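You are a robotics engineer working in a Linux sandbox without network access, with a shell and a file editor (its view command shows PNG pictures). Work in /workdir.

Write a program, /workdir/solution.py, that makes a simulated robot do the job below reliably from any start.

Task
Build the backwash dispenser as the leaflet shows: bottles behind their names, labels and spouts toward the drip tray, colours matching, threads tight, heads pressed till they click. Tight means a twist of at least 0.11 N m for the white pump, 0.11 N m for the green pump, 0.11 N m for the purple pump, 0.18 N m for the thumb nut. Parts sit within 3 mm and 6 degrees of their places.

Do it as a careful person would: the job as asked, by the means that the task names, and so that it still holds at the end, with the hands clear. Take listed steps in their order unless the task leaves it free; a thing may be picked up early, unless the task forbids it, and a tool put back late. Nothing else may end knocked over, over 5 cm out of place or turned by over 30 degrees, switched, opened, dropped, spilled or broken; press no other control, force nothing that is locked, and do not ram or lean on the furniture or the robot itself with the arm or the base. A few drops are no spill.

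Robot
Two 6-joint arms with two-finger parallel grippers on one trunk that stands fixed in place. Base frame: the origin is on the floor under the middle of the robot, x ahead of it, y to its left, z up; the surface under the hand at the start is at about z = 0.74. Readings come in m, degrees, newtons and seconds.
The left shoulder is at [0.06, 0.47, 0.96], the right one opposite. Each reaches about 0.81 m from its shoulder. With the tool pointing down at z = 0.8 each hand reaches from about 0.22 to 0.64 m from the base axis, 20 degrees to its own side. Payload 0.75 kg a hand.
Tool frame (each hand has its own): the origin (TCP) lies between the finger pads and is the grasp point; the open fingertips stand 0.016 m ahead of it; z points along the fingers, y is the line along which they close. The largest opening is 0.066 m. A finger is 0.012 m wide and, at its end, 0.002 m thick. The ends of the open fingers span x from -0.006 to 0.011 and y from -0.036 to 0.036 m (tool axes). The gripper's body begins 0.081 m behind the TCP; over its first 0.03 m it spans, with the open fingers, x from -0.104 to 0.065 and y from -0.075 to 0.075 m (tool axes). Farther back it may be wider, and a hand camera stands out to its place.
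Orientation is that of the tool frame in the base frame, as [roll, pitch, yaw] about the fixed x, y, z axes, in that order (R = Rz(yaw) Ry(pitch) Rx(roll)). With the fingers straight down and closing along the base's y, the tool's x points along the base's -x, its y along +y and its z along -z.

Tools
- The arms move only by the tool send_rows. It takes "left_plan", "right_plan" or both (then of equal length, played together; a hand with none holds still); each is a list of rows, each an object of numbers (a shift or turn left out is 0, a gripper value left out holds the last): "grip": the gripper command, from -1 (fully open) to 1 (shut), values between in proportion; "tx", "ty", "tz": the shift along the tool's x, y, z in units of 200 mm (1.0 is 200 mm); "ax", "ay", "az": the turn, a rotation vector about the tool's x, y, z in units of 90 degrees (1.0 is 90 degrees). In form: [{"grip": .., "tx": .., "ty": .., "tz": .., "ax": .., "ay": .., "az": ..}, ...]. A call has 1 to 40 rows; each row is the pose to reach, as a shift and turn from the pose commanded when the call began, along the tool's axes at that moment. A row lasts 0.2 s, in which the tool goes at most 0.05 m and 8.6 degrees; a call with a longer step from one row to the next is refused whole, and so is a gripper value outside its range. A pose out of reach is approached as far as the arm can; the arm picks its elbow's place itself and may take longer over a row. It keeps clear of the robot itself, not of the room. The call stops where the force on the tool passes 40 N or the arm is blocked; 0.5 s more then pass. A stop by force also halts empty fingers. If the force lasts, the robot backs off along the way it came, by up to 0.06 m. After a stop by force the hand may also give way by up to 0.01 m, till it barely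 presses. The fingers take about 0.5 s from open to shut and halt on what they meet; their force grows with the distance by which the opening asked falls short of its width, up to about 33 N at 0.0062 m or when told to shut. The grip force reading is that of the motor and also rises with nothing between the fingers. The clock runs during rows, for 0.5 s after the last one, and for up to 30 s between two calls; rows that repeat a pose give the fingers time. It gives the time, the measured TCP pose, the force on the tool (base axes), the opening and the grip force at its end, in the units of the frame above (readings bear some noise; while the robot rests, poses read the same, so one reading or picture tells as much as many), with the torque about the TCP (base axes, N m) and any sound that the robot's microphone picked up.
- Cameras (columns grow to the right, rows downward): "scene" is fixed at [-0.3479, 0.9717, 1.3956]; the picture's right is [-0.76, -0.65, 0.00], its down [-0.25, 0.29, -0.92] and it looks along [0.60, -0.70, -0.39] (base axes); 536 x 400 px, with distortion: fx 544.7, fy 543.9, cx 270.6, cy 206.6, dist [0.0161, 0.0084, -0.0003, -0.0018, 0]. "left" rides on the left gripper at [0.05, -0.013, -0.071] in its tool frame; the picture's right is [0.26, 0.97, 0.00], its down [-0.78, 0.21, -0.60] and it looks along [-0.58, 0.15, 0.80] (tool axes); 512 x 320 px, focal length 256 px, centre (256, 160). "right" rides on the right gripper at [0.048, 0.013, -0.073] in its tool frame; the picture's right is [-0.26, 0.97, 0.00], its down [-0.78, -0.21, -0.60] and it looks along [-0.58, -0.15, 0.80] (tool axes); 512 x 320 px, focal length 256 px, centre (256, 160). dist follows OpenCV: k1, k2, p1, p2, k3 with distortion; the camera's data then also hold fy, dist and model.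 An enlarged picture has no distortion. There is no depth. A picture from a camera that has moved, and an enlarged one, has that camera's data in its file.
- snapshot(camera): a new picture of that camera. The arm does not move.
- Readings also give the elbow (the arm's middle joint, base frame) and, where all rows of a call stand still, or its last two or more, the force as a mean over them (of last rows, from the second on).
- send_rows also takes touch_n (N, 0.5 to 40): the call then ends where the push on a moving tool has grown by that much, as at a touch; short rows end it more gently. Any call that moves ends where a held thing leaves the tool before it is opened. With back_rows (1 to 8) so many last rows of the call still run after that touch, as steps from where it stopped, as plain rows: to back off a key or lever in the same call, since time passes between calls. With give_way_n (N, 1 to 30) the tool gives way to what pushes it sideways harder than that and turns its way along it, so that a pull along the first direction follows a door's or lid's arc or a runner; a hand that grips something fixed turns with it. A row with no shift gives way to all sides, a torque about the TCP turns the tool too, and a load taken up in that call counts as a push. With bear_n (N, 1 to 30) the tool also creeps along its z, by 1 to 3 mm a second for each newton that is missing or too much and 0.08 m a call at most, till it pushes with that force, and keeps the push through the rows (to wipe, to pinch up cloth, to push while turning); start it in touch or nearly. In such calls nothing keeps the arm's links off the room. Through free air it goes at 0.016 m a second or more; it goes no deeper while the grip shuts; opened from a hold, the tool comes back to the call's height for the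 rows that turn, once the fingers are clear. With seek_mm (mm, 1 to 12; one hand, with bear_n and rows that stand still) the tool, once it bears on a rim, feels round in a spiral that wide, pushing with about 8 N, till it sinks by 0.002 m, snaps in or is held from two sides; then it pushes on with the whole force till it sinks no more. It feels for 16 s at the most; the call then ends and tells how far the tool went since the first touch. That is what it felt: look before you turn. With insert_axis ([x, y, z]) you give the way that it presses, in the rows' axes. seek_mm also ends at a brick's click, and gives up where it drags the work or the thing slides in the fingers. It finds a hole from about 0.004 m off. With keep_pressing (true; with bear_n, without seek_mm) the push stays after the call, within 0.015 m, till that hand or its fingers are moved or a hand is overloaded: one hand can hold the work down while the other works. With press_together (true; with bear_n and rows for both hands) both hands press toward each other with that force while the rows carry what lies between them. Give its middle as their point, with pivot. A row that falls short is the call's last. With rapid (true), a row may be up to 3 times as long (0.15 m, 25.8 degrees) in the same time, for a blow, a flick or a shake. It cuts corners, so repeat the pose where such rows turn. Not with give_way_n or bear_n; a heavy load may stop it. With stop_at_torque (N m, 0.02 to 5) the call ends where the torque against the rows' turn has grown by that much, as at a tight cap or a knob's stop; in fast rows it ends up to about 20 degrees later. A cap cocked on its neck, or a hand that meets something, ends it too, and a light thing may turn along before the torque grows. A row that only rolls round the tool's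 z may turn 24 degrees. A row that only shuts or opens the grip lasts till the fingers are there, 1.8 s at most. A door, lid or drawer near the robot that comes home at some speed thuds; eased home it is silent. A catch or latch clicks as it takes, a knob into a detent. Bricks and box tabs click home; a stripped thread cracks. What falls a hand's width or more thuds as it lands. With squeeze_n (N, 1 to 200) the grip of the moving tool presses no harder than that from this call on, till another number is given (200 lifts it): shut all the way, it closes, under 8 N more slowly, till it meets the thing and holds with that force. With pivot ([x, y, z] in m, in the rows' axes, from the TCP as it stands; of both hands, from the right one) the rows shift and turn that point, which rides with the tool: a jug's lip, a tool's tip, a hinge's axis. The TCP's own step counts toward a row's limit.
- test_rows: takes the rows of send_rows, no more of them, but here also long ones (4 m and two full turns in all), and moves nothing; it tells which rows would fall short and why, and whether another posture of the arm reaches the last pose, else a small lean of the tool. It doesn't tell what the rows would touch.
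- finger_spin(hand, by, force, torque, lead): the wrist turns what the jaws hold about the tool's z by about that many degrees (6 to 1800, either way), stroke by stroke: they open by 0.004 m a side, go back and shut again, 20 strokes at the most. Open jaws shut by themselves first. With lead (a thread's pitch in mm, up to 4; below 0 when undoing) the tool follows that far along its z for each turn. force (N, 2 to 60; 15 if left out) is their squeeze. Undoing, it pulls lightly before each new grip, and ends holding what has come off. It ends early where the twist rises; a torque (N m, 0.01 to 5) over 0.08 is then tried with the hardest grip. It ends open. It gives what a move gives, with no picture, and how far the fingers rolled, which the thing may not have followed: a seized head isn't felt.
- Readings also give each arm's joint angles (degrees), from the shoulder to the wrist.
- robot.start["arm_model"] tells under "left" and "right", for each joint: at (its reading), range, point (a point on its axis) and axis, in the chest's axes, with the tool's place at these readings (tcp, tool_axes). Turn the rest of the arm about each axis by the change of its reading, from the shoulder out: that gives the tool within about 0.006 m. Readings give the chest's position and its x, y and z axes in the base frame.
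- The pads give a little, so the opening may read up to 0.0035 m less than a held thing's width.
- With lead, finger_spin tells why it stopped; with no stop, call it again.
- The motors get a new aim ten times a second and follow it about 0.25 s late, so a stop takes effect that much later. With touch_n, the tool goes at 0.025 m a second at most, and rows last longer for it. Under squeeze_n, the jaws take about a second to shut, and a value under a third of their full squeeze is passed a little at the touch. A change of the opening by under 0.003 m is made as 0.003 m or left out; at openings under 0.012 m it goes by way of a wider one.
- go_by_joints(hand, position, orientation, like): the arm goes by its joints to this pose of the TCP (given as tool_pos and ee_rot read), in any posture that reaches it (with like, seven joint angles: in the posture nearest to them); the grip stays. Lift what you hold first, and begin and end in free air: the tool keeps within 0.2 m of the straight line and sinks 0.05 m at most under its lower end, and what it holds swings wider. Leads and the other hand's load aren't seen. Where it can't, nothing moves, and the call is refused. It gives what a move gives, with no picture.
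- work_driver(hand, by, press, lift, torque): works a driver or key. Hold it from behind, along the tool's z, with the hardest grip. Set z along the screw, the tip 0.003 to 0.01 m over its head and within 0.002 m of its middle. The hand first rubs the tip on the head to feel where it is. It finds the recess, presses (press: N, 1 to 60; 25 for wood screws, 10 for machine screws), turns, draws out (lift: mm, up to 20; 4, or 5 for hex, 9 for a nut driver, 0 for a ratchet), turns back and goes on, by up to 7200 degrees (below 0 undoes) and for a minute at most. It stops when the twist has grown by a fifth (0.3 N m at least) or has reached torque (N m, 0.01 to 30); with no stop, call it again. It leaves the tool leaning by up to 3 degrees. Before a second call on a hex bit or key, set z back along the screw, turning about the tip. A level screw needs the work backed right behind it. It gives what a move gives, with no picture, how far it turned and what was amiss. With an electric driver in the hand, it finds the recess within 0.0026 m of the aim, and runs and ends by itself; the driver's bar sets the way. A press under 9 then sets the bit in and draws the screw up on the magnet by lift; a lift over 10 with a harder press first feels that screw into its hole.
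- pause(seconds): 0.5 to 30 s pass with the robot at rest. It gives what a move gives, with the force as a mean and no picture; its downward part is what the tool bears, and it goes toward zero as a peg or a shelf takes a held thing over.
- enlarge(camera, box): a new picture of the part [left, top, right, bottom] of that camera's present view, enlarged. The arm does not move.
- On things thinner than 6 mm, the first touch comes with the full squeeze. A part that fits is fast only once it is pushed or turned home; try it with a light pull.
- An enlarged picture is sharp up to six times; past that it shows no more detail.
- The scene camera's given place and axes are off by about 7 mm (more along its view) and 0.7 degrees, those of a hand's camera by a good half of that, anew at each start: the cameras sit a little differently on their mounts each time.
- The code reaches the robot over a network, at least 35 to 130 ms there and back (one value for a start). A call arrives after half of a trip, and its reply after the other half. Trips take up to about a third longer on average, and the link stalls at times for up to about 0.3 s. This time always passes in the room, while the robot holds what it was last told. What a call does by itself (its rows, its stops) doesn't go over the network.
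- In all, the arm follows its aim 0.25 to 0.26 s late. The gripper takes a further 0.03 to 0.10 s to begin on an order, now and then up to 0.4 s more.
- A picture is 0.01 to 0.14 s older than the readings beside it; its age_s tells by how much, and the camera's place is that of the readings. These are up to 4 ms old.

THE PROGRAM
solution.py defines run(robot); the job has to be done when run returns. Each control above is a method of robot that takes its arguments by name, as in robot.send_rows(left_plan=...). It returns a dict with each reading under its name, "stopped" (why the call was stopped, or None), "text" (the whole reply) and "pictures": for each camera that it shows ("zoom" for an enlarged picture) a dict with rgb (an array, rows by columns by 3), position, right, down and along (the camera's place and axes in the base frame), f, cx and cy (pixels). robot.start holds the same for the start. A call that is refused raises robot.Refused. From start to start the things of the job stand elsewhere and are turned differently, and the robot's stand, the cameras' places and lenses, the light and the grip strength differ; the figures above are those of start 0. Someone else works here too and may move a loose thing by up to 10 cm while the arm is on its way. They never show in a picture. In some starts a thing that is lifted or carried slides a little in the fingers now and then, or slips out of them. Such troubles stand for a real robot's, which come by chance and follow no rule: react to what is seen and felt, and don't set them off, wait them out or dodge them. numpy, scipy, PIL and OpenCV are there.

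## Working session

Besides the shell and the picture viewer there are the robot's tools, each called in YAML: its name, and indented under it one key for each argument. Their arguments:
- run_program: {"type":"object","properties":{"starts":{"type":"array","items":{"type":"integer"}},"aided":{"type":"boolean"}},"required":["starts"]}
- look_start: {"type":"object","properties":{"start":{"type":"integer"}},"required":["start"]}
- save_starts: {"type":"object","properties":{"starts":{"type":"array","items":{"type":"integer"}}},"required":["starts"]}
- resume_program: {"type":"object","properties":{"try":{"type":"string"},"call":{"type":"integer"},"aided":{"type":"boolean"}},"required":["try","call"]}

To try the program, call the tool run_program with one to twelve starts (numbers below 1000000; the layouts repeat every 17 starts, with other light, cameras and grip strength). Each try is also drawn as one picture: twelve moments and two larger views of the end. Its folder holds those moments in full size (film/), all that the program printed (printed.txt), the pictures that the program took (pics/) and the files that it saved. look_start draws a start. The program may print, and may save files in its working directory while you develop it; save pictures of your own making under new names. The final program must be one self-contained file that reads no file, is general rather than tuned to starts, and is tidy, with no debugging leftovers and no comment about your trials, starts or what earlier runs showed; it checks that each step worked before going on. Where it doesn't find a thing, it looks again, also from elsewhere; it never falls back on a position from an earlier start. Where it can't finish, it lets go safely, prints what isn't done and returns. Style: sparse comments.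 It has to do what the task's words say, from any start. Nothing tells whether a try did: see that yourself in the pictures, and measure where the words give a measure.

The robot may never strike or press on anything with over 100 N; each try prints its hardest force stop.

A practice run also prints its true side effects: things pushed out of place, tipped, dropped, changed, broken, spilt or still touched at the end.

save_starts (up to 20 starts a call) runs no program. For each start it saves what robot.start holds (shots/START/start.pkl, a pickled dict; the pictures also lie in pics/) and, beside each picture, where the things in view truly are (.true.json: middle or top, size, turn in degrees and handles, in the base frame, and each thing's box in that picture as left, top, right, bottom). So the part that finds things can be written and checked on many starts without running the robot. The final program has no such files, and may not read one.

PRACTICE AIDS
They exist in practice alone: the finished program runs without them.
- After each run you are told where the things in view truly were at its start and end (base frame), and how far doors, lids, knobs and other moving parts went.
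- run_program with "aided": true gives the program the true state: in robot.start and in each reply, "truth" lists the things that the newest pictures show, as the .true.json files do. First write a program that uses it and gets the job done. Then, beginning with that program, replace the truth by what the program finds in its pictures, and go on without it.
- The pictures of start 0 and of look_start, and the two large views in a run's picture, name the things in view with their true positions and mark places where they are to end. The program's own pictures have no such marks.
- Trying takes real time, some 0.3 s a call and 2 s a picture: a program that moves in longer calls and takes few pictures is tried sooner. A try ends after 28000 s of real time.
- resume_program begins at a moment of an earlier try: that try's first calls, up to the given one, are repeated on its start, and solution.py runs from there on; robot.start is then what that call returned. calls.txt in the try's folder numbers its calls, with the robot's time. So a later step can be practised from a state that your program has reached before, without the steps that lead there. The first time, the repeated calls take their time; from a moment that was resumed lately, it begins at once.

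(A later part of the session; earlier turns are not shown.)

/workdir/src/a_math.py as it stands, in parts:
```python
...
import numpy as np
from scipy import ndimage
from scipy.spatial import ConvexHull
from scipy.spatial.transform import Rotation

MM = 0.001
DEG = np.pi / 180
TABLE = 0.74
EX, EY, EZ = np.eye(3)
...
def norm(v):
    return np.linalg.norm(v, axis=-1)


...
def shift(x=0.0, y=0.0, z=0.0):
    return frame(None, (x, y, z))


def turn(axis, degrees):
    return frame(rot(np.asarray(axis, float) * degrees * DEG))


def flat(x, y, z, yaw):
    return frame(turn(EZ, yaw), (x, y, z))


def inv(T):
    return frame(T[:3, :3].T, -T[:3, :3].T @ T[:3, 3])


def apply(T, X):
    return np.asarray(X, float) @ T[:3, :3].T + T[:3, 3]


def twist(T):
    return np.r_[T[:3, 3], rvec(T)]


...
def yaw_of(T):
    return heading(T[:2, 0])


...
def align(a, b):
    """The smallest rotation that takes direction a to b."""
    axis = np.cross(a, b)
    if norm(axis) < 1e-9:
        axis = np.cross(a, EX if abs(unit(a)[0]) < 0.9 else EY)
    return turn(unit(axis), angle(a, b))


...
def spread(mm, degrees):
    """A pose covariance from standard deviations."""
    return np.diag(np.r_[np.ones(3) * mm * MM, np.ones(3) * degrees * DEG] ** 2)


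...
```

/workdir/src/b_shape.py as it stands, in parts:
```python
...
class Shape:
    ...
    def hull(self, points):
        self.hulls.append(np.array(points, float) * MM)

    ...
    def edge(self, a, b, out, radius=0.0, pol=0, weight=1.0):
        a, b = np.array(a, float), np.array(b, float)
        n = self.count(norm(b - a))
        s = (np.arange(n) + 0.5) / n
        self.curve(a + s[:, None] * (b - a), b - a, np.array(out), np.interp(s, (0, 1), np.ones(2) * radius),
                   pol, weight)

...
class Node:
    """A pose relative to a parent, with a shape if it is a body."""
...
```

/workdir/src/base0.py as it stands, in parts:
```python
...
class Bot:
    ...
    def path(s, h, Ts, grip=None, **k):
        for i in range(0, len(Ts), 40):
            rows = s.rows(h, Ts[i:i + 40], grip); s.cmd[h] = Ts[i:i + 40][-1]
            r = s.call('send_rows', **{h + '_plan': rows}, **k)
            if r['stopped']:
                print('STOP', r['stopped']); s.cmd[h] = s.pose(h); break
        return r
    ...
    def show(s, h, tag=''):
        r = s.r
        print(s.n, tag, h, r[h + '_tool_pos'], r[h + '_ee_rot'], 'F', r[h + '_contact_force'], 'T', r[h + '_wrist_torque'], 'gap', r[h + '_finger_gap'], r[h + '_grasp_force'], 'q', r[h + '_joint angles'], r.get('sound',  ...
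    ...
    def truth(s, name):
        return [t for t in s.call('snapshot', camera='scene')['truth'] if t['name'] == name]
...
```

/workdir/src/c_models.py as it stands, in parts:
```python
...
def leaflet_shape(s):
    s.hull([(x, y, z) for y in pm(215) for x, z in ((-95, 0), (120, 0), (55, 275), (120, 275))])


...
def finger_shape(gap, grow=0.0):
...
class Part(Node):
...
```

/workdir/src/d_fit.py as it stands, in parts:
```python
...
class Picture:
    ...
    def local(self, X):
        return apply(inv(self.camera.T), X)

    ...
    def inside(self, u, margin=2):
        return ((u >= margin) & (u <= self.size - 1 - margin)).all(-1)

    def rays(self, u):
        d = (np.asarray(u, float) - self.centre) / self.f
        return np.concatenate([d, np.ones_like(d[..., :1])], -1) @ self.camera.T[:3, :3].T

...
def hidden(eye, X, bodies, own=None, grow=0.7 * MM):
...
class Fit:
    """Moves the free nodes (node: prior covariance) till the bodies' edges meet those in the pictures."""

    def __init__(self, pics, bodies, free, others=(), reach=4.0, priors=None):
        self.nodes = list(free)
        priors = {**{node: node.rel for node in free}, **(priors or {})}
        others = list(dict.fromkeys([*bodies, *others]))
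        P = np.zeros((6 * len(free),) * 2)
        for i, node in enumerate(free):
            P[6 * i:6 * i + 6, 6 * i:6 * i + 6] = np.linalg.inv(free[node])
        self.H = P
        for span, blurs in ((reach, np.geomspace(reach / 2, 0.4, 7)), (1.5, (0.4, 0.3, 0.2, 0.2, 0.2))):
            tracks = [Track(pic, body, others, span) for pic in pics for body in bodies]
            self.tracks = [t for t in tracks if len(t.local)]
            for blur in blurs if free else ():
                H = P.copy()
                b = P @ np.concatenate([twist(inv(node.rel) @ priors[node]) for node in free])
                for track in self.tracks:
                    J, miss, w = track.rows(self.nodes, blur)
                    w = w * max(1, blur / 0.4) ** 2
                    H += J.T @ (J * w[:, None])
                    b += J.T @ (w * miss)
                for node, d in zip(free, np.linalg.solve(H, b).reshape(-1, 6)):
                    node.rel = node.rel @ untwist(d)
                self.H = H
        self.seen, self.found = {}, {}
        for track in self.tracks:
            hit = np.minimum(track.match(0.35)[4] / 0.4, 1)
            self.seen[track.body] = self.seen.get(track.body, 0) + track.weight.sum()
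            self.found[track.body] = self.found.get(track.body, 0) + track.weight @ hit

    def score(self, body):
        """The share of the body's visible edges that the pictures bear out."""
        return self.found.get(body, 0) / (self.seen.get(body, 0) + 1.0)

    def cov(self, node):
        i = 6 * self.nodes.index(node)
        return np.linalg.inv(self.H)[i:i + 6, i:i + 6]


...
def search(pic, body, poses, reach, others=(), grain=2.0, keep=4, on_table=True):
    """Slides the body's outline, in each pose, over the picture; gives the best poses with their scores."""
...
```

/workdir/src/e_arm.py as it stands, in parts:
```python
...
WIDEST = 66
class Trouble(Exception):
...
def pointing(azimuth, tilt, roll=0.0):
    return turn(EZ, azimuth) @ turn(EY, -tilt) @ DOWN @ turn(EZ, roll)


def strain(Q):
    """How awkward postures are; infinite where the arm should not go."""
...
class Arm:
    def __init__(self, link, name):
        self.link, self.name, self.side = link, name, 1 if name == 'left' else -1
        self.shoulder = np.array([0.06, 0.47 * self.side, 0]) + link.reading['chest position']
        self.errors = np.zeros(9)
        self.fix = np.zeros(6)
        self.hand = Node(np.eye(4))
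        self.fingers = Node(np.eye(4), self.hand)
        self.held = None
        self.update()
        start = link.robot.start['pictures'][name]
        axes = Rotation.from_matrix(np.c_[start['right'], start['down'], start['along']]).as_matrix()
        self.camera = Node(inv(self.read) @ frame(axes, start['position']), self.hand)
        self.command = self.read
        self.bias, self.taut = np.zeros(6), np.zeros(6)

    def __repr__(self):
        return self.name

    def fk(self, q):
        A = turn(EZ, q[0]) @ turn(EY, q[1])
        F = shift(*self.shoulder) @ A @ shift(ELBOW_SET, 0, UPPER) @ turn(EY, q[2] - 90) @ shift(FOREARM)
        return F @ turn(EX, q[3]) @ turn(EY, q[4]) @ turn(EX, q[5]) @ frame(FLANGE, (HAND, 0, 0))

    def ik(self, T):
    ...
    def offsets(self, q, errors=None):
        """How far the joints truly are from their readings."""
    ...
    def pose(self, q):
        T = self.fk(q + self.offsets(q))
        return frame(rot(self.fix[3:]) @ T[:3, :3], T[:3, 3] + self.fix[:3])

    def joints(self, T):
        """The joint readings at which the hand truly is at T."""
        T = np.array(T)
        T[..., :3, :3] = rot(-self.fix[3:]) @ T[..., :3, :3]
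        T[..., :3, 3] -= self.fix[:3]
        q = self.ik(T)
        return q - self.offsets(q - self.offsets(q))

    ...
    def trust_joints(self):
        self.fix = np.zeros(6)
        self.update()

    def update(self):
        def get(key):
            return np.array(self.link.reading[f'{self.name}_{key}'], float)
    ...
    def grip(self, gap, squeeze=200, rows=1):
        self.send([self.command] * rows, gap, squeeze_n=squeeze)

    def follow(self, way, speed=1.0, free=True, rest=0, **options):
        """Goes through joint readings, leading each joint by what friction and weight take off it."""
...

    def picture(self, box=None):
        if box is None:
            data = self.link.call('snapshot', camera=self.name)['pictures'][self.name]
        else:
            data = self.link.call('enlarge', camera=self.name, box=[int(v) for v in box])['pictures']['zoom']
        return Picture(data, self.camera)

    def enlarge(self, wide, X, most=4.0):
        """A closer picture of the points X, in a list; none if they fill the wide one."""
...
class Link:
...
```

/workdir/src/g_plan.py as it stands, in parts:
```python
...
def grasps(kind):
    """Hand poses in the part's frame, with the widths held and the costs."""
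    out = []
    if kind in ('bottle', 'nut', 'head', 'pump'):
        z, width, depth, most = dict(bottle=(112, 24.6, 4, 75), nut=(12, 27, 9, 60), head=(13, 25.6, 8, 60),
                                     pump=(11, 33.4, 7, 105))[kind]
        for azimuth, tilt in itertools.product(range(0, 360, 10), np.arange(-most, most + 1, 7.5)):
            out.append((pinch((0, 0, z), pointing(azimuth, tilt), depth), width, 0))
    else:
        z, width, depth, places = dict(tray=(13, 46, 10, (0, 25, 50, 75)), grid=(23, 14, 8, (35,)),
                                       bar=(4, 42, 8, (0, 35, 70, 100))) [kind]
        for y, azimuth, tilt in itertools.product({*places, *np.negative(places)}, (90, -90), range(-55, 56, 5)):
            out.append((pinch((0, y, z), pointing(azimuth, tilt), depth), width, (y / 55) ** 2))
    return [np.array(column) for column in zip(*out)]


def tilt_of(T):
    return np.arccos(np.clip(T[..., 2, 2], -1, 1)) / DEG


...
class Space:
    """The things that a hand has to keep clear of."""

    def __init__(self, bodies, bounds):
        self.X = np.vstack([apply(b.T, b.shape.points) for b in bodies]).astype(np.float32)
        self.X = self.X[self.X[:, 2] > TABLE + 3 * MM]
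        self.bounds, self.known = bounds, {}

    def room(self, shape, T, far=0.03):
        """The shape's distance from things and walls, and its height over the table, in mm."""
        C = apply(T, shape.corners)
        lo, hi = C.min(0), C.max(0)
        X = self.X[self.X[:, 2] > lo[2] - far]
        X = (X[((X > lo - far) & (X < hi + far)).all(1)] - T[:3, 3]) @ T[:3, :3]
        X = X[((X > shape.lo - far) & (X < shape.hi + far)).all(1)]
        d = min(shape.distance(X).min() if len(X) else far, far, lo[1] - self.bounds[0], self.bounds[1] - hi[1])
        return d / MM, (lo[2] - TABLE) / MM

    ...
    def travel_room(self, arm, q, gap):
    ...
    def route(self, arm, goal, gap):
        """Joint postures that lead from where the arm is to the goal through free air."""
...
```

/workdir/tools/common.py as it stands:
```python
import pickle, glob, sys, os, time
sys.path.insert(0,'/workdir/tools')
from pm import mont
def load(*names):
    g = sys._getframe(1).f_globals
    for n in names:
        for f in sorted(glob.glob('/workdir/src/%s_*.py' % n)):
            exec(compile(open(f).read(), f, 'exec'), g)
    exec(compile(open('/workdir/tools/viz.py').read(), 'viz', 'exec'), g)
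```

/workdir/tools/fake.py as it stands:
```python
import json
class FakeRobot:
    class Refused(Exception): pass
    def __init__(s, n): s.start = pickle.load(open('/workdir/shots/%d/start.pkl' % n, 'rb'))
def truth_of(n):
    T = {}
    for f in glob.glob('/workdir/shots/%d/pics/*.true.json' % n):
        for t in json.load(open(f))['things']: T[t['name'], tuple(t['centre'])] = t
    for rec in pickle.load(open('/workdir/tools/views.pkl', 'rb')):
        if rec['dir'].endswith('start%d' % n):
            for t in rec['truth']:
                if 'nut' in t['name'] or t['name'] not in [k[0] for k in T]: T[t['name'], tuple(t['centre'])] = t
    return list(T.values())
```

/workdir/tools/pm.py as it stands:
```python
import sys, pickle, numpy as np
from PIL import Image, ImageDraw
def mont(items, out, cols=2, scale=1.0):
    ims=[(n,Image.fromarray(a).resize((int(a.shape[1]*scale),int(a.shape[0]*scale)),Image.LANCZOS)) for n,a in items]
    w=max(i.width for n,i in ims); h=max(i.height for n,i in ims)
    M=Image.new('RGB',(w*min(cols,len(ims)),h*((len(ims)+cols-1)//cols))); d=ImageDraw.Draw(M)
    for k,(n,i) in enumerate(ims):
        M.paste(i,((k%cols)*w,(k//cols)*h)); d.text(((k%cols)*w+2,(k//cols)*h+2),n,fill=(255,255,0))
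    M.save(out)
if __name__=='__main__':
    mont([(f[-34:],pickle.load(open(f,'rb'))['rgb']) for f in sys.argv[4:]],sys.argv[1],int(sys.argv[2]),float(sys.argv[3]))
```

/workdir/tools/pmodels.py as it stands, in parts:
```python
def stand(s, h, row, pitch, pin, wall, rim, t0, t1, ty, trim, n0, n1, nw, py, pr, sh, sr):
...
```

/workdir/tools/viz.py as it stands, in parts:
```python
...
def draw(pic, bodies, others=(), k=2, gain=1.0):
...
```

View /workdir/tmp/a.png

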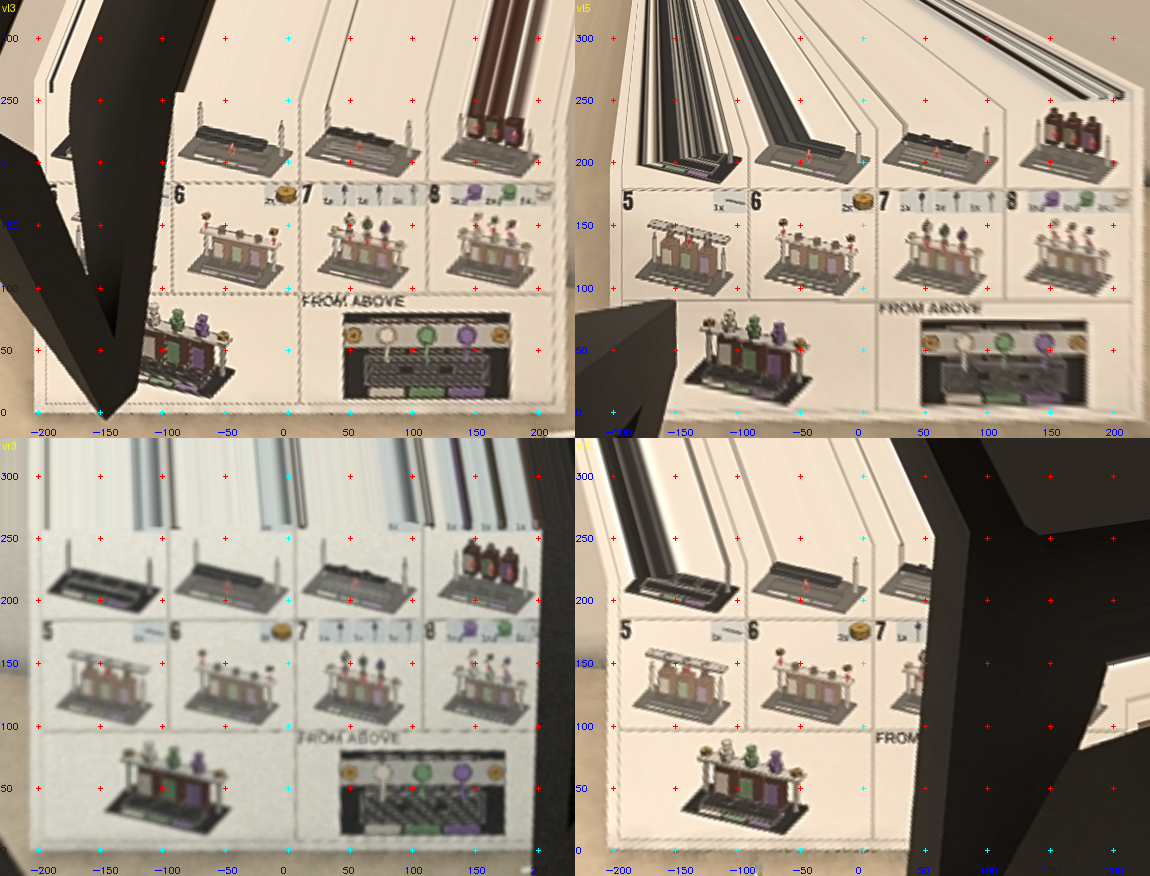

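```bash
cd /workdir && python - <<'E'
import re
s=open('src/c_models.py').read()
s=s.replace("""    s.hull([(x, y, z) for y in pm(215) for x, z in ((-95, 0), (120, 0), (55, 275), (120, 275))])
""","""    s.hull([(x, y, z) for y in pm(213) for x, z in ((0, 0), (190, 0), (155, 268.5))])
    up = apply(turn(EY, -60), EX)
    for across, along, pol in ((pm(213), (0, 310), -1), ((-168, -35), (12, 79), 1)):
        for k, y, v in zip((-1, 1), across, along):
            s.edge(y * EY + along[0] * up, y * EY + along[1] * up, k * EY, pol=pol)
            s.edge(across[0] * EY + v * up, across[1] * EY + v * up, k * up, pol=pol)
""")
open('src/c_models.py','w').write(s)
s=open('src/d_fit.py').read()
s=s.replace("reach=4.0, priors=None):","reach=4.0, priors=None, pairs=None):").replace("for pic in pics for body in bodies]\n            self.tracks","for pic, body in pairs or itertools.product(pics, bodies)]\n            self.tracks")
open('src/d_fit.py','w').write(s)
s=open('src/a_math.py').read()
s=s.replace("from scipy import ndimage\n","from scipy import ndimage\nfrom scipy.optimize import least_squares\n")
open('src/a_math.py','w').write(s)
s=open('src/g_plan.py').read()
s=s.replace("def __init__(self, bodies, bounds):","def __init__(self, bodies, bounds, floor=TABLE):").replace("self.bounds, self.known = bounds, {}","self.bounds, self.floor, self.known = bounds, floor, {}").replace("return d / MM, (lo[2] - TABLE) / MM","return d / MM, (lo[2] - self.floor) / MM").replace("100))) [kind]","100)))[kind]")
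open('src/g_plan.py','w').write(s)
E
git mv 2>/dev/null; mv src/g_plan.py src/f_plan.py
cat > src/g_world.py <<'E'


# ---------------------------------------------------------------- getting about and getting one's bearings

SIGHT_LINES = np.array([pointing(azimuth, slant, roll) for slant in (0, 15, 30, 45, 60)
                        for azimuth in range(0, 360, 30 if slant else 360) for roll in range(0, 360, 30)])
ERROR_MODES = np.c_[np.diag([0.5] * 6 + [1.0] * 3), [-1.1, 0, 0, 2.8, 0, 0, 0, 0, 0],
                    [0, 0.85, -1.3, 0, 1.7, 0, 0, 0, 0], [0, 0, 0, 0, 0, 2.4, 0, 0, 0]]


def whitener(cov):
    return np.linalg.inv(np.linalg.cholesky(cov))


class Bearings:
    """Knows where the hands truly are and moves them through free air."""

    def __init__(self, robot):
        self.link = Link(robot)
        self.arms = self.link.arms
        self.stand = Part('stand', shift(0.55, 0, TABLE))
        self.leaflet = Part('leaflet', shift(0.62, 0, TABLE))
        self.things, self.sightings = [self.stand, self.leaflet], []
        self.floor, self.bounds = TABLE + 0.13, (-0.55, 0.7)
        self.parked = []

    def space(self, *without):
        held = [arm.held for arm in self.arms]
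        return Space([b for b in self.things if b not in without and b not in held], self.bounds, self.floor)

    def go(self, arm, q, speed=1.0):
        other = self.arms[arm is self.arms[0]]
        if other not in self.parked:
            self.travel(other, self.parking(other))
        self.parked = [other]
        self.travel(arm, q, speed)

    def parking(self, arm):
        return arm.ik(shift(0.3, 0.39 * arm.side, 1.12) @ pointing(-18 * arm.side, 10))

    def travel(self, arm, q, speed=1.0):
        if arm.flipped:
            arm.unflip(self.parking(arm))
        stopped = arm.follow(self.space().route(arm, q, round(float(arm.gap))), speed)
        if stopped:
            raise Trouble(f'the {arm} arm was stopped on its way: {stopped}')

    def vantage(self, arm, X, weights, targets, distances, others, near=0.33, wish=None):
        """The share of the weighted points that the arm's camera can see at best, and the posture for it."""
        eye = arm.camera.rel[:3, 3]
        sight = shift(*eye) @ align(EZ, (0.004, 0, 0.016) - eye)
        H = np.vstack([shift(*t) @ SIGHT_LINES @ shift(z=-d) @ inv(sight) for t in targets for d in distances])
        Q = arm.joints(H)
        keep = (strain(Q) < 4) & (H[:, 2, 3] > self.floor + 0.04)
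        H, Q = H[keep], Q[keep]
        C = H @ arm.camera.rel
        c = (X - C[:, None, :3, 3]) @ C[:, :3, :3]
        gain = arm.sees(c) * np.minimum(near / norm(c), 1) ** 2 * weights
        gain *= np.exp(-0.05 * strain(Q) - np.abs(Q - arm.q).max(1) / 1500)[:, None]
        if wish:
            gain *= wish(Q, C)[:, None]
        best, space, bound = (0, None), self.space(), gain.sum(1)
        for k in np.argsort(-bound)[:400]:
            if bound[k] <= 1.03 * best[0]:
                break
            if space.travel_room(arm, Q[k], WIDEST) > 20:
                best = max(best, (gain[k] @ ~hidden(C[k, :3, 3], X, others), Q[k]), key=lambda b: b[0])
        return best

    def fit_camera(self, arm):
        """Finds how the camera sits on the hand, from the fingers' outlines."""
        given, pairs = {arm.camera: arm.camera.rel}, []
        for gap in (14, 40, WIDEST):
            arm.grip(gap)
            pairs.append((arm.picture(), Node(np.eye(4), arm.hand, finger_shape(round(float(arm.gap), 1)))))
        wide, fingers = pairs[-1]
        T = search(wide, fingers, [arm.hand.T @ shift(z=z * MM) for z in range(-9, 10, 3)], 14, on_table=False)[0][1]
        arm.camera.rel = inv(T) @ arm.camera.T
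        for reach in (8, 5, 3):
            fit = Fit([], [], {arm.camera: spread(3.5, 0.3)}, (), reach, given, pairs)
        arm.map_view(wide)
        return np.mean([fit.score(body) for _, body in pairs])

    def sight_stand(self, arm, wide, reach):
        probe, best = Node(self.stand.T, None, self.stand.shape), (0, None)
        poses = [self.stand.T @ turn(EZ, yaw) for yaw in range(-24, 25, 3)]
        for _, probe.rel in search(wide, probe, poses, reach, [arm.fingers], 5):
            for span in (18, 10, 5):
                fit = Fit([wide], [probe], {probe: spread(20, 5)}, [arm.fingers], span)
            best = max(best, (fit.score(probe), probe.T), key=lambda b: b[0])
            if best[0] > 0.7:
                break
        if best[0] < 0.5:
            return False
        probe.T = best[1]
        pics = [wide] + arm.enlarge(wide, apply(probe.T, probe.shape.corners))
        fit = Fit(pics, [probe], {arm.hand: spread(20, 5)}, [arm.fingers], 2.5)
        self.sightings.append((arm, arm.q, inv(probe.T) @ arm.hand.T, whitener(fit.cov(arm.hand) + spread(1, 0.2))))
        self.solve_joints()
        return True

    def solve_joints(self):
        """Fits the stand's place and both arms' joint errors to the sightings of the stand."""
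        prior = whitener(ERROR_MODES @ ERROR_MODES.T)

        def residuals(x):
            S, errors = flat(*x[:2] * MM, TABLE, x[2]), dict(zip(self.arms, x[3:].reshape(2, -1)))
            return np.concatenate([prior @ e for e in errors.values()] + [
                W @ twist(inv(S @ H) @ arm.fk(q + arm.offsets(q, errors[arm]))) for arm, q, H, W in self.sightings])
        x = np.r_[self.stand.p[:2] / MM, yaw_of(self.stand.T), self.arms[0].errors, self.arms[1].errors]
        x = least_squares(residuals, x, loss='soft_l1', f_scale=2.5, ftol=1e-4).x
        self.stand.T = flat(*x[:2] * MM, TABLE, x[2])
        for arm, errors in zip(self.arms, x[3:].reshape(2, -1)):
            arm.errors = errors
            arm.trust_joints()

    def calibrate(self):
        X = self.stand.shape.edges[::25, :3]
        for arm in self.arms:
            been, camera = [], 0

            def novelty(Q, C):
                apart = np.min([norm((Q - q) * (2, 2, 1, 1, 1, 1)) for q in been] + [np.full(len(Q), 150)], axis=0)
                return (apart + 30) * (C[:, 2, 3] > TABLE + 0.26) * (1 if been else np.exp(-(Q[:, 5] / 60) ** 2))
            while sum(s[0] is arm for s in self.sightings) < 5:
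                if len(been) == 12:
                    raise Trouble(f'the {arm} camera does not find the stand')
                distances = (0.3, 0.36) if self.sightings else (0.4,)
                been.append(self.vantage(arm, apply(self.stand.T, X), 1, [self.stand.p], distances, (), 0.4, novelty)[1])
                if camera < 0.6:
                    self.go(arm, self.parking(arm) + (0, 5 * len(been), -5 * len(been), 0, 0, 0))
                    camera = self.fit_camera(arm)
                self.go(arm, been[-1])
                if self.sight_stand(arm, arm.picture(), 70 if self.sightings else 200):
                    self.leaflet.T = self.stand.T @ shift(0.09)
E
python - <<'E'
s=open('/workdir/src/e_arm.py').read()
s=s.replace('''    def picture(self, box=None):''','''    def unflip(self, q):
        """Goes by the joints to a posture with the wrist bent the usual way."""
        T = self.fk(q)
        like = np.insert(q * (-self.side, 1, 1, self.side, 1, -self.side), 2, 0)
        self.link.call('go_by_joints', hand=self.name, position=T[:3, 3].tolist(), like=like.tolist(),
                       orientation=Rotation.from_matrix(T[:3, :3]).as_euler('xyz', degrees=True).tolist())
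        self.command, self.taut = T, np.zeros(6)

    def map_view(self, wide):
        u = np.mgrid[4:wide.size[0]:8, 4:wide.size[1]:8].transpose(1, 2, 0)
        X = self.camera.p + 0.3 * wide.rays(u.reshape(-1, 2))
        free = ~hidden(self.camera.p, X, [self.fingers], grow=1.5 * MM).reshape(u.shape[:2])
        self.view = free & wide.inside(u, 10), wide.f / 8, wide.centre / 8

    def sees(self, c):
        """Whether points, given in the camera's axes, show in the picture past the open fingers."""
        free, f, centre = self.view
        u = np.clip(c[..., :2] / np.maximum(c[..., 2:], 1e-4) * f + centre, 0, np.array(free.shape) - 1).astype(int)
        return free[u[..., 0], u[..., 1]]

    def picture(self, box=None):''')
open('/workdir/src/e_arm.py','w').write(s)
E
grep -n "joint angles\|like" src/base0.py exp/*.py | head
cat > tools/build.sh <<'E'
#!/bin/bash
# build.sh            -> final solution.py
# build.sh x.py ...   -> sources + dev harness + experiment files
cd /workdir
if [ $# = 0 ]; then cat src/[a-z]_*.py > solution.py; else cat src/[a-z]_*.py exp/dev.py "$@" > solution.py; fi
python -c "import ast;ast.parse(open('solution.py').read())" && wc -l solution.py
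E
chmod +x tools/build.sh
cat > exp/dev.py <<'E'


# ======================================================================== DEV HARNESS
import pickle, sys, time, traceback, os
np.set_printoptions(precision=2, suppress=True, linewidth=200)
cv2.setNumThreads(1)
class D: f = None; n = 0; truth = {}; calls = []; w = None; t0 = 0; save = True
def log(*a):
    if D.f is None: D.f = open('out.txt', 'w', buffering=1)
    print('[%d]' % D.n, *a, file=D.f)
def ps(T): return '%s yaw %.1f tilt %.1f' % ((T[:3, 3] / MM).round(1), yaw_of(T), tilt_of(T))
def tw(d): return '%s mm %s deg' % ((d[:3] / MM).round(2), (d[3:] / DEG).round(2))
def kind_of(name):
    for k in ('holder', 'head', 'pump', 'stand', 'bottle', 'tray', 'grid', 'nut'):
        if k in name: return k
    return 'bar' if name == 'locking bar' else None
def colour_of(name):
    return dict(white='white', green='green', purple='purple', shampoo='white', conditioner='green', toner='purple').get(name.split()[0])
def true_pose(t):
    k = kind_of(t['name']); T = flat(*t['centre'][:2], t['foot_top_z'][0], t['yaw'] + 90)
    return T @ shift(0.0165) if k == 'head' else T
def note_truth(L):
    for t in L or []:
        key = t['name']
        if 'nut' in key:
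            old = [k for k in D.truth if 'nut' in k and norm(np.subtract(D.truth[k]['centre'], t['centre'])) < 0.02]
            key = old[0] if old else 'thumb nut %d' % len(D.truth)
        D.truth[key] = dict(t, n=D.n)
_call = Link.call
def call(self, name, **a):
    D.n += 1
    r = _call(self, name, **a)
    note_truth(r.get('truth'))
    D.calls.append(dict(n=D.n, name=name, opt={k: (len(v) if 'plan' in k else v) for k, v in a.items()}, **{k: v for k, v in r.items() if k not in ('pictures', 'truth')}))
    if r.get('stopped') or r.get('sound'): log('   *', name, r.get('stopped'), r.get('sound'))
    return r
Link.call = call
def state():
    return [(b.kind, b.colour, b.T) for b in D.w.things]
_picture = Arm.picture
def picture(self, box=None):
    p = _picture(self, box); p.n = D.n
    if D.save:
        pickle.dump(dict(jpg=cv2.imencode('.jpg', p.rgb[..., ::-1], [cv2.IMWRITE_JPEG_QUALITY, 97, cv2.IMWRITE_JPEG_SAMPLING_FACTOR, cv2.IMWRITE_JPEG_SAMPLING_FACTOR_444])[1], f=p.f, cx=p.centre[0] + .5, cy=p.centre[1] + .5, box=box,
            arm=self.name, q=self.q, gap=self.gap, H=self.hand.T, mount=self.camera.rel, things=state(), truth=self.link.reading.get('truth'),
            held=self.held and D.w.things.index(self.held)), open('p%05d%s.pkl' % (D.n, 'w' if box is None else 'z'), 'wb'))
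    return p
Arm.picture = picture
def spy(cls, name, show=lambda r, *a, **k: r):
    f = getattr(cls, name)
    def g(*a, **k):
        r = f(*a, **k); log(name, show(r, *a, **k)); return r
    setattr(cls, name, g)
def guarded(main):
    def run(robot):
        D.t0 = time.time(); note_truth(robot.start.get('truth'))
        try: main(robot)
        except Exception: log(traceback.format_exc()); print(traceback.format_exc()[-400:])
        log('end: real %.0f s, cpu %.0f s, clock %s' % (time.time() - D.t0, time.process_time(), D.calls[-1].get('clock')))
        pickle.dump(dict(calls=D.calls, truth=D.truth), open('log.pkl', 'wb'))
    return run
E
cat > exp/e6.py <<'E'
spy(Bearings, 'fit_camera', lambda r, w, arm: (arm, r, tw(twist(arm.camera.rel))))
spy(Bearings, 'sight_stand', lambda r, w, arm, *a: (r, arm, arm.q.round(), ps(w.stand.T), arm.errors))
@guarded
def run(robot):
    w = D.w = Bearings(robot)
    w.calibrate()
    for arm, q, H, W in w.sightings: log(arm, tw(twist(inv(w.stand.T @ H) @ arm.pose(q))))
    log(D.truth['dispenser stand'])
    X = apply(w.stand.T, [(x, y, 0.012) for x in np.arange(-.26, .3, .03) for y in np.arange(-.6, .61, .03)])
    wt = np.ones(len(X))
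    for arm in w.arms[::-1]:
        for k in range(6):
            w.things = [w.stand, w.leaflet] + [Part(kind_of(t['name']), true_pose(t)) for t in D.truth.values() if kind_of(t['name']) in ('holder', 'bottle')]
            targets = apply(w.stand.T, [(x, y * arm.side, 0) for x in (-.15, 0, .15) for y in (0.05, .25, .45)])
            mine = apply(inv(w.stand.T), X)[:, 1] * arm.side > -0.1
            g, q = w.vantage(arm, X, wt * mine, targets, (0.33,), w.things)
            w.go(arm, q); wide = arm.picture()
            c = wide.local(X); wt *= 1 - 0.8 * arm.sees(c) * ~hidden(arm.camera.p, X, w.things) * np.minimum(.33 / norm(c), 1) ** 2
            log('view', arm, g, q.round(), wt.mean())
            for i in range(3):
                for j in range(3): arm.picture([i * 168, j * 105, i * 168 + 176, j * 105 + 110])
E
tools/build.sh exp/e6.py
```

```text
src/base0.py:54:        print(s.n, tag, h, r[h + '_tool_pos'], r[h + '_ee_rot'], 'F', r[h + '_contact_force'], 'T', r[h + '_wrist_torque'], 'gap', r[h + '_finger_gap'], r[h + '_grasp_force'], 'q', r[h + '_joint angles'], r.get('sound', ''))
src/base0.py:85:    q = np.delete(np.array(b.r[h + '_joint angles']), 2)
exp/e4.py:22:        r = b.call('go_by_joints', hand=h, position=list(T[:3, 3]), orientation=list(Rot.from_matrix(T[:3, :3]).as_euler('xyz', degrees=True)), like=list(np.insert(q, 2, 0)))
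1323 solution.py
```

run_program:
  starts: [6]
  aided: true

```text
start 6: the program crashed; ended at 0 s after 0 calls; force stops 0; side effects: none; picture: runs/010_start6/film.png
truly, at the start (base frame, m): shampoo refill bottle middle [0.397, 0.31, 0.802], turned -16.0 degrees; conditioner refill bottle middle [0.382, 0.476, 0.802], turned -67.0 degrees; toner refill bottle middle [0.386, 0.165, 0.802], turned -58.0 degrees; locking bar middle [0.523, 0.305, 0.758], turned -93.0 degrees; drip tray middle [0.302, -0.173, 0.749], turned -93.0 degrees; drip grid middle [0.277, 0.076, 0.755], turned 101.0 degrees; white pump middle [0.704, -0.206, 0.752], turned 103.0 degrees; white pump head middle [0.412, -0.359, 0.749], turned -86.0 degrees; green pump middle [0.533, -0.29, 0.759], turned 87.0 degrees; green pump head middle [0.409, -0.41, 0.749], turned -90.0 degrees; purple pump middle [0.331, -0.396, 0.755], turned 116.0 degrees; purple pump head middle [0.386, -0.288, 0.749], turned -25.0 degrees; thumb nut middle [0.284, -0.423, 0.748], turned 30.0 degrees; thumb nut middle [0.368, -0.081, 0.748], turned 38.0 degrees; pump holder middle [0.497, -0.334, 0.796], turned -89.0 degrees; dispenser stand middle [0.484, -0.035, 0.804], turned -89.0 degrees
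truly, at the end (base frame, m): shampoo refill bottle middle [0.397, 0.31, 0.802], turned -16.0 degrees; conditioner refill bottle middle [0.382, 0.476, 0.802], turned -67.0 degrees; toner refill bottle middle [0.386, 0.165, 0.802], turned -58.0 degrees; locking bar middle [0.523, 0.305, 0.758], turned -93.0 degrees; drip tray middle [0.302, -0.173, 0.749], turned -93.0 degrees; drip grid middle [0.277, 0.076, 0.755], turned 101.0 degrees; white pump middle [0.704, -0.206, 0.752], turned 103.0 degrees; white pump head middle [0.412, -0.359, 0.749], turned -86.0 degrees; green pump middle [0.533, -0.29, 0.759], turned 87.0 degrees; green pump head middle [0.409, -0.41, 0.749], turned -90.0 degrees; purple pump middle [0.331, -0.396, 0.755], turned 116.0 degrees; purple pump head middle [0.386, -0.288, 0.749], turned -25.0 degrees; thumb nut middle [0.284, -0.423, 0.748], turned 30.0 degrees; thumb nut middle [0.368, -0.081, 0.748], turned 38.0 degrees; pump holder middle [0.497, -0.334, 0.796], turned -89.0 degrees; dispenser stand middle [0.484, -0.035, 0.804], turned -89.0 degrees
                ~~~~~~~~~~~~^^^^^^^^^^^^^^^^^^^^^^^^^^^^^^^^^^^^^^^^^^^^^^^^^^^^^^^^^^^^^^^^^^^^^^^^^^^^^
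  File "solution.py", line 1164, in vantage
    gain = arm.sees(c) * np.minimum(near / norm(c), 1) ** 2 * weights
           ~~~~~~~~^^^
  File "solution.py", line 868, in sees
    free, f, centre = self.view
                      ^^^^^^^^^
AttributeError: 'Arm' object has no attribute 'view'

Traceback (most recent call last):
  File "solution.py", line 1300, in run
    log('end: real %.0f s, cpu %.0f s, clock %s' % (time.time() - D.t0, time.process_time(), D.calls[-1].get('clock')))
                                                                                             ~~~~~~~^^^^
IndexError: list index out of range
```

```bash
cd /workdir && python - <<'E'
s=open('/workdir/src/e_arm.py').read()
s=s.replace("""        self.bias, self.taut = np.zeros(6), np.zeros(6)

    def __repr__""","""        self.bias, self.taut = np.zeros(6), np.zeros(6)
        self.map_view(Picture(start, self.camera))

    def __repr__""")
open('/workdir/src/e_arm.py','w').write(s)
E
sed -i "s/D.calls\[-1\].get('clock')/D.calls and D.calls[-1].get('clock')/" exp/dev.py
cat > tmp/t.py <<'E'
import sys; sys.path.insert(0,'tools')
from common import *; load(*'abcdefg'); exec(open('tools/fake.py').read())
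w=Bearings(FakeRobot(6))
for f in sorted(glob.glob('runs/006_start6/p*_v?[345].pkl')):
    p=pickle.load(open(f,'rb')); w.link.reading.update(p['read']); a=w.arms[p['cam']=='right']; a.update(); print(a,a.q,p['read'][a.name+'_joint angles'])
w=Bearings(FakeRobot(6)); X = w.stand.shape.edges[::25, :3]
for a in w.arms:
    t=time.time(); g,q=w.vantage(a, apply(w.stand.T, X), 1, [w.stand.p], (0.4,), (), 0.4); print(g/len(X),q,time.time()-t); print(w.space().route(a,w.parking(a),66),time.time()-t)
E
python tmp/t.py; tools/build.sh exp/e6.py
```

```text
left [-41.64  18.46  78.04   0.    74.1   -1.82] [41.6, 18.6, 0.0, 77.9, 0.0, 74.2, 1.8]
left [-27.25  16.91  78.13   1.07  71.53  62.05] [27.3, 17.1, 0.0, 78.0, -1.2, 71.5, -62.1]
left [-25.91  28.29  54.62  -0.16  57.63 158.58] [25.9, 28.4, 0.0, 54.6, 0.2, 57.5, -158.7]
right [41.86 18.9  77.46 -0.33 74.35  2.02] [41.8, 19.0, 0.0, 77.3, -0.3, 74.4, 1.9]
right [ 27.58  17.31  77.29  -1.84  71.89 -61.83] [27.6, 17.5, 0.0, 77.1, -1.9, 72.0, -61.8]
right [  26.06   28.42   54.79   -0.24   57.68 -158.69] [26.0, 28.5, 0.0, 54.7, -0.3, 57.6, -158.8]
0.9018915252344182 [-37.09  32.45  52.59 -24.73  70.82 -90.35] 0.05334734916687012
[array([-18.48, -25.62, 104.  ,   0.08,  91.62,  -0.47])] 0.06498360633850098
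0.9149414731227935 [36.96 31.83 53.92 25.4  69.58 89.62] 0.00401616096496582
[array([ 18.53, -25.61, 104.  ,  -0.09,  91.62,   0.52])] 0.011078357696533203
1324 solution.py
```

```bash
cd /workdir && sed -i 's/(-self.side, 1, 1, self.side, 1, -self.side)/(-self.side, 1, 1, -self.side, 1, -self.side)/' src/e_arm.py && tools/build.sh exp/e6.py
```

```text
1324 solution.py
```

run_program:
  starts: [6]
  aided: true

```text
start 6: the program ran to its end; ended at 138 s after 174 calls; force stops 0; side effects: none; picture: runs/011_start6/film.png
truly, at the start (base frame, m): shampoo refill bottle middle [0.397, 0.31, 0.802], turned -16.0 degrees; conditioner refill bottle middle [0.382, 0.476, 0.802], turned -67.0 degrees; toner refill bottle middle [0.386, 0.165, 0.802], turned -58.0 degrees; locking bar middle [0.523, 0.305, 0.758], turned -93.0 degrees; drip tray middle [0.302, -0.173, 0.749], turned -93.0 degrees; drip grid middle [0.277, 0.076, 0.755], turned 101.0 degrees; white pump middle [0.704, -0.206, 0.752], turned 103.0 degrees; white pump head middle [0.412, -0.359, 0.749], turned -86.0 degrees; green pump middle [0.533, -0.29, 0.759], turned 87.0 degrees; green pump head middle [0.409, -0.41, 0.749], turned -90.0 degrees; purple pump middle [0.331, -0.396, 0.755], turned 116.0 degrees; purple pump head middle [0.386, -0.288, 0.749], turned -25.0 degrees; thumb nut middle [0.284, -0.423, 0.748], turned 30.0 degrees; thumb nut middle [0.368, -0.081, 0.748], turned 38.0 degrees; pump holder middle [0.497, -0.334, 0.796], turned -89.0 degrees; dispenser stand middle [0.484, -0.035, 0.804], turned -89.0 degrees
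truly, at the end (base frame, m): shampoo refill bottle middle [0.397, 0.31, 0.802], turned -16.0 degrees; conditioner refill bottle middle [0.382, 0.476, 0.802], turned -67.0 degrees; toner refill bottle middle [0.386, 0.165, 0.802], turned -58.0 degrees; locking bar middle [0.523, 0.305, 0.758], turned -93.0 degrees; drip tray middle [0.302, -0.173, 0.749], turned -93.0 degrees; drip grid middle [0.277, 0.076, 0.755], turned 101.0 degrees; white pump middle [0.704, -0.206, 0.752], turned 103.0 degrees; white pump head middle [0.412, -0.359, 0.749], turned -86.0 degrees; green pump middle [0.533, -0.29, 0.759], turned 87.0 degrees; green pump head middle [0.409, -0.41, 0.749], turned -90.0 degrees; purple pump middle [0.331, -0.396, 0.755], turned 116.0 degrees; purple pump head middle [0.386, -0.288, 0.749], turned -25.0 degrees; thumb nut middle [0.368, -0.081, 0.748], turned 38.0 degrees; bar rest middle [0.523, 0.305, 0.747], turned -93.0 degrees; pump holder middle [0.497, -0.334, 0.796], turned -89.0 degrees
```

```bash
cd /workdir && cat runs/011_start6/out.txt; du -sh runs/011_start6 runs/011_start6/pics; df -h . | tail -1
cat > tools/w.py <<'E'
"""w.py cols scale gamma overlay globs...: montage of dev pictures -> tmp/a.png"""
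import sys; sys.path.insert(0,'/workdir/tools')
from common import *; load(*'abcdef')
def read(f):
    p=pickle.load(open(f,'rb')); p['rgb']=cv2.imdecode(p['jpg'],1)[...,::-1]; return p
if __name__=='__main__':
    cols,k,g,over=int(sys.argv[1]),float(sys.argv[2]),float(sys.argv[3]),int(sys.argv[4]); ims=[]
    for f in [f for a in sys.argv[5:] for f in sorted(glob.glob(a))]:
        p=read(f); pic=Picture(p,Node(p['H']@p['mount']))
        B=[Part(a,T,c) for a,c,T in p['things']] if over else []
        ims.append((f[5:-4],draw(pic,B,[Node(p['H'],None,finger_shape(round(float(p['gap'])),0.8))],k,g)))
    mont(ims,'/workdir/tmp/a.png',cols)
E
python tools/w.py 5 0.7 1 0 'runs/011_start6/p*w.pkl'
```

```text
[8] fit_camera (left, np.float64(0.9522540834738974), '[ 50.42 -12.   -74.52] mm [-31.27 -23.9   72.59] deg')
[10] sight_stand (True, left, array([-58.,  15.,  90.,  17.,  62.,  -6.]), '[475.2 -41.8 740. ] yaw -2.1 tilt 0.0', array([ 0.1 , -0.75,  1.94, -0.27, -2.52, -1.56, -0.21,  0.07, -0.17]))
[12] sight_stand (True, left, array([ -24.,   45.,   53.,  -54.,   73., -103.]), '[486.8 -37.7 740. ] yaw 1.3 tilt 0.0', array([-0.02,  0.91, -0.74,  0.06, -0.12, -4.58,  0.36, -0.15, -0.4 ]))
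[15] sight_stand (True, left, array([-72.,  23.,  90.,  60.,  43., 140.]), '[486.8 -38.2 740. ] yaw 1.4 tilt 0.0', array([-0.  ,  0.99, -0.79,  0.01, -0.11, -4.67,  0.3 , -0.33, -0.4 ]))
[18] sight_stand (True, left, array([-37.,  11., 112., -83.,  26., -51.]), '[487.  -38.3 740. ] yaw 1.4 tilt 0.0', array([-0.02,  1.03, -0.83,  0.06, -0.08, -4.61,  0.19, -0.5 , -0.36]))
[20] sight_stand (True, left, array([ -66.,   20.,   90.,   36.,   33., -169.]), '[486.8 -38.4 740. ] yaw 1.4 tilt 0.0', array([-0.02,  1.03, -0.82,  0.05, -0.05, -4.6 ,  0.18, -0.5 , -0.33]))
[28] fit_camera (right, np.float64(0.9231450251604842), '[ 45.27  13.39 -75.92] mm [-25.52 -33.37 101.05] deg')
[30] sight_stand (True, right, array([53., 27., 67., -7., 86., -5.]), '[486.3 -39.  740. ] yaw 1.3 tilt 0.0', array([ 0.88, -0.92,  2.41, -1.47, -3.35, -0.36,  0.04,  0.07,  0.03]))
[32] sight_stand (True, right, array([ 27.,   5., 118.,  80.,  35.,  55.]), '[491.2 -34.9 740. ] yaw 1.9 tilt 0.0', array([ 0.38,  0.3 ,  0.21, -1.15, -2.51, -1.72,  0.58,  0.25, -0.34]))
[35] sight_stand (True, right, array([ 53.,  30.,  61.,  -5.,  66., 143.]), '[491.9 -34.4 740. ] yaw 2.0 tilt 0.0', array([ 0.38,  0.51, -0.02, -1.25, -2.41, -1.64,  0.74,  0.26, -0.1 ]))
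[38] sight_stand (True, right, array([  34.,   13.,   94.,    6.,   43., -140.]), '[491.7 -34.2 740. ] yaw 1.9 tilt 0.0', array([ 0.36,  0.51, -0.01, -1.13, -2.44, -1.61,  0.52,  0.46, -0.21]))
[41] sight_stand (True, right, array([  74.,   42.,   56.,  -51.,   82., -130.]), '[492.2 -33.1 740. ] yaw 2.0 tilt 0.0', array([ 0.38,  0.72, -0.29, -1.15, -2.32, -1.54,  0.48,  0.24, -0.22]))
[41] left [-0.79  0.85 -1.42] mm [0.24 0.58 0.21] deg
[41] left [ 0.14  0.01 -0.62] mm [ 0.07 -0.16 -0.15] deg
[41] left [ 1.83  0.24 -0.04] mm [ 0.02 -0.36  0.17] deg
[41] left [ 1.23 -1.44 -0.13] mm [-0.17 -0.28 -0.33] deg
[41] left [ 1.13 -0.09 -0.13] mm [-0.12 -0.03  0.03] deg
[41] right [ 0.55 -1.04 -0.21] mm [-0.3   0.24  0.16] deg
[41] right [ 1.31  1.53 -0.04] mm [ 0.39 -0.44  0.4 ] deg
[41] right [-0.33  0.53 -0.35] mm [0.15 0.27 0.09] deg
[41] right [ 0.61 -0.63 -1.  ] mm [-0.41  0.04 -0.19] deg
[41] right [ 1.31 -0.87 -0.79] mm [ 0.01 -0.13 -0.29] deg
[41] {'name': 'dispenser stand', 'centre': [0.484, -0.035, 0.804], 'size': [0.292, 0.152, 0.128], 'yaw': -89.0, 'tilt': 0, 'foot_top_z': [0.74, 0.868], 'n': 41}
[43] view right 115.62096048723997 [ 18. -22. 132. -25.  75. -58.] 0.872033251528511
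[54] view right 82.90467800696605 [ 22.  29.  80. -42.  79. -46.] 0.7848705890292901
[65] view right 73.43897893403692 [ 20.  35.  73.  44. 102.  14.] 0.6882007615042307
[76] view right 35.86040288749106 [51. 18. 88. -2. 95. 58.] 0.6497430363151123
[87] view right 25.833360640848653 [ 36.  30.  65.  17.  67. 123.] 0.6229208636663867
[98] view right 22.53823024316973 [ 10.  -6. 121. -20.  62. -34.] 0.597480148264948
[110] view left 112.15626261716922 [-33.  22.  76. -12.  75. -84.] 0.48108583064692917
[121] view left 76.83947174924853 [ 19.  14.  97. -37.  86. -25.] 0.3984568387398247
[132] view left 42.450915082907756 [-63.   8. 101.   3.  79. -60.] 0.3492371442330508
[143] view left 32.90902159136897 [   8.   35.   58.  -23.   71. -136.] 0.3137008356345823
[154] view left 20.107477939066484 [-66.  17.  90.   7.  93. -37.] 0.291631425934286
[165] view left 13.099096015091645 [ 14. -20. 132.  -5.  74.  82.] 0.2775261664364122
[174] end: real 92 s, cpu 10 s, clock None
43M	runs/011_start6
/dev/vda        252G  2.0G   80G   3% /
```

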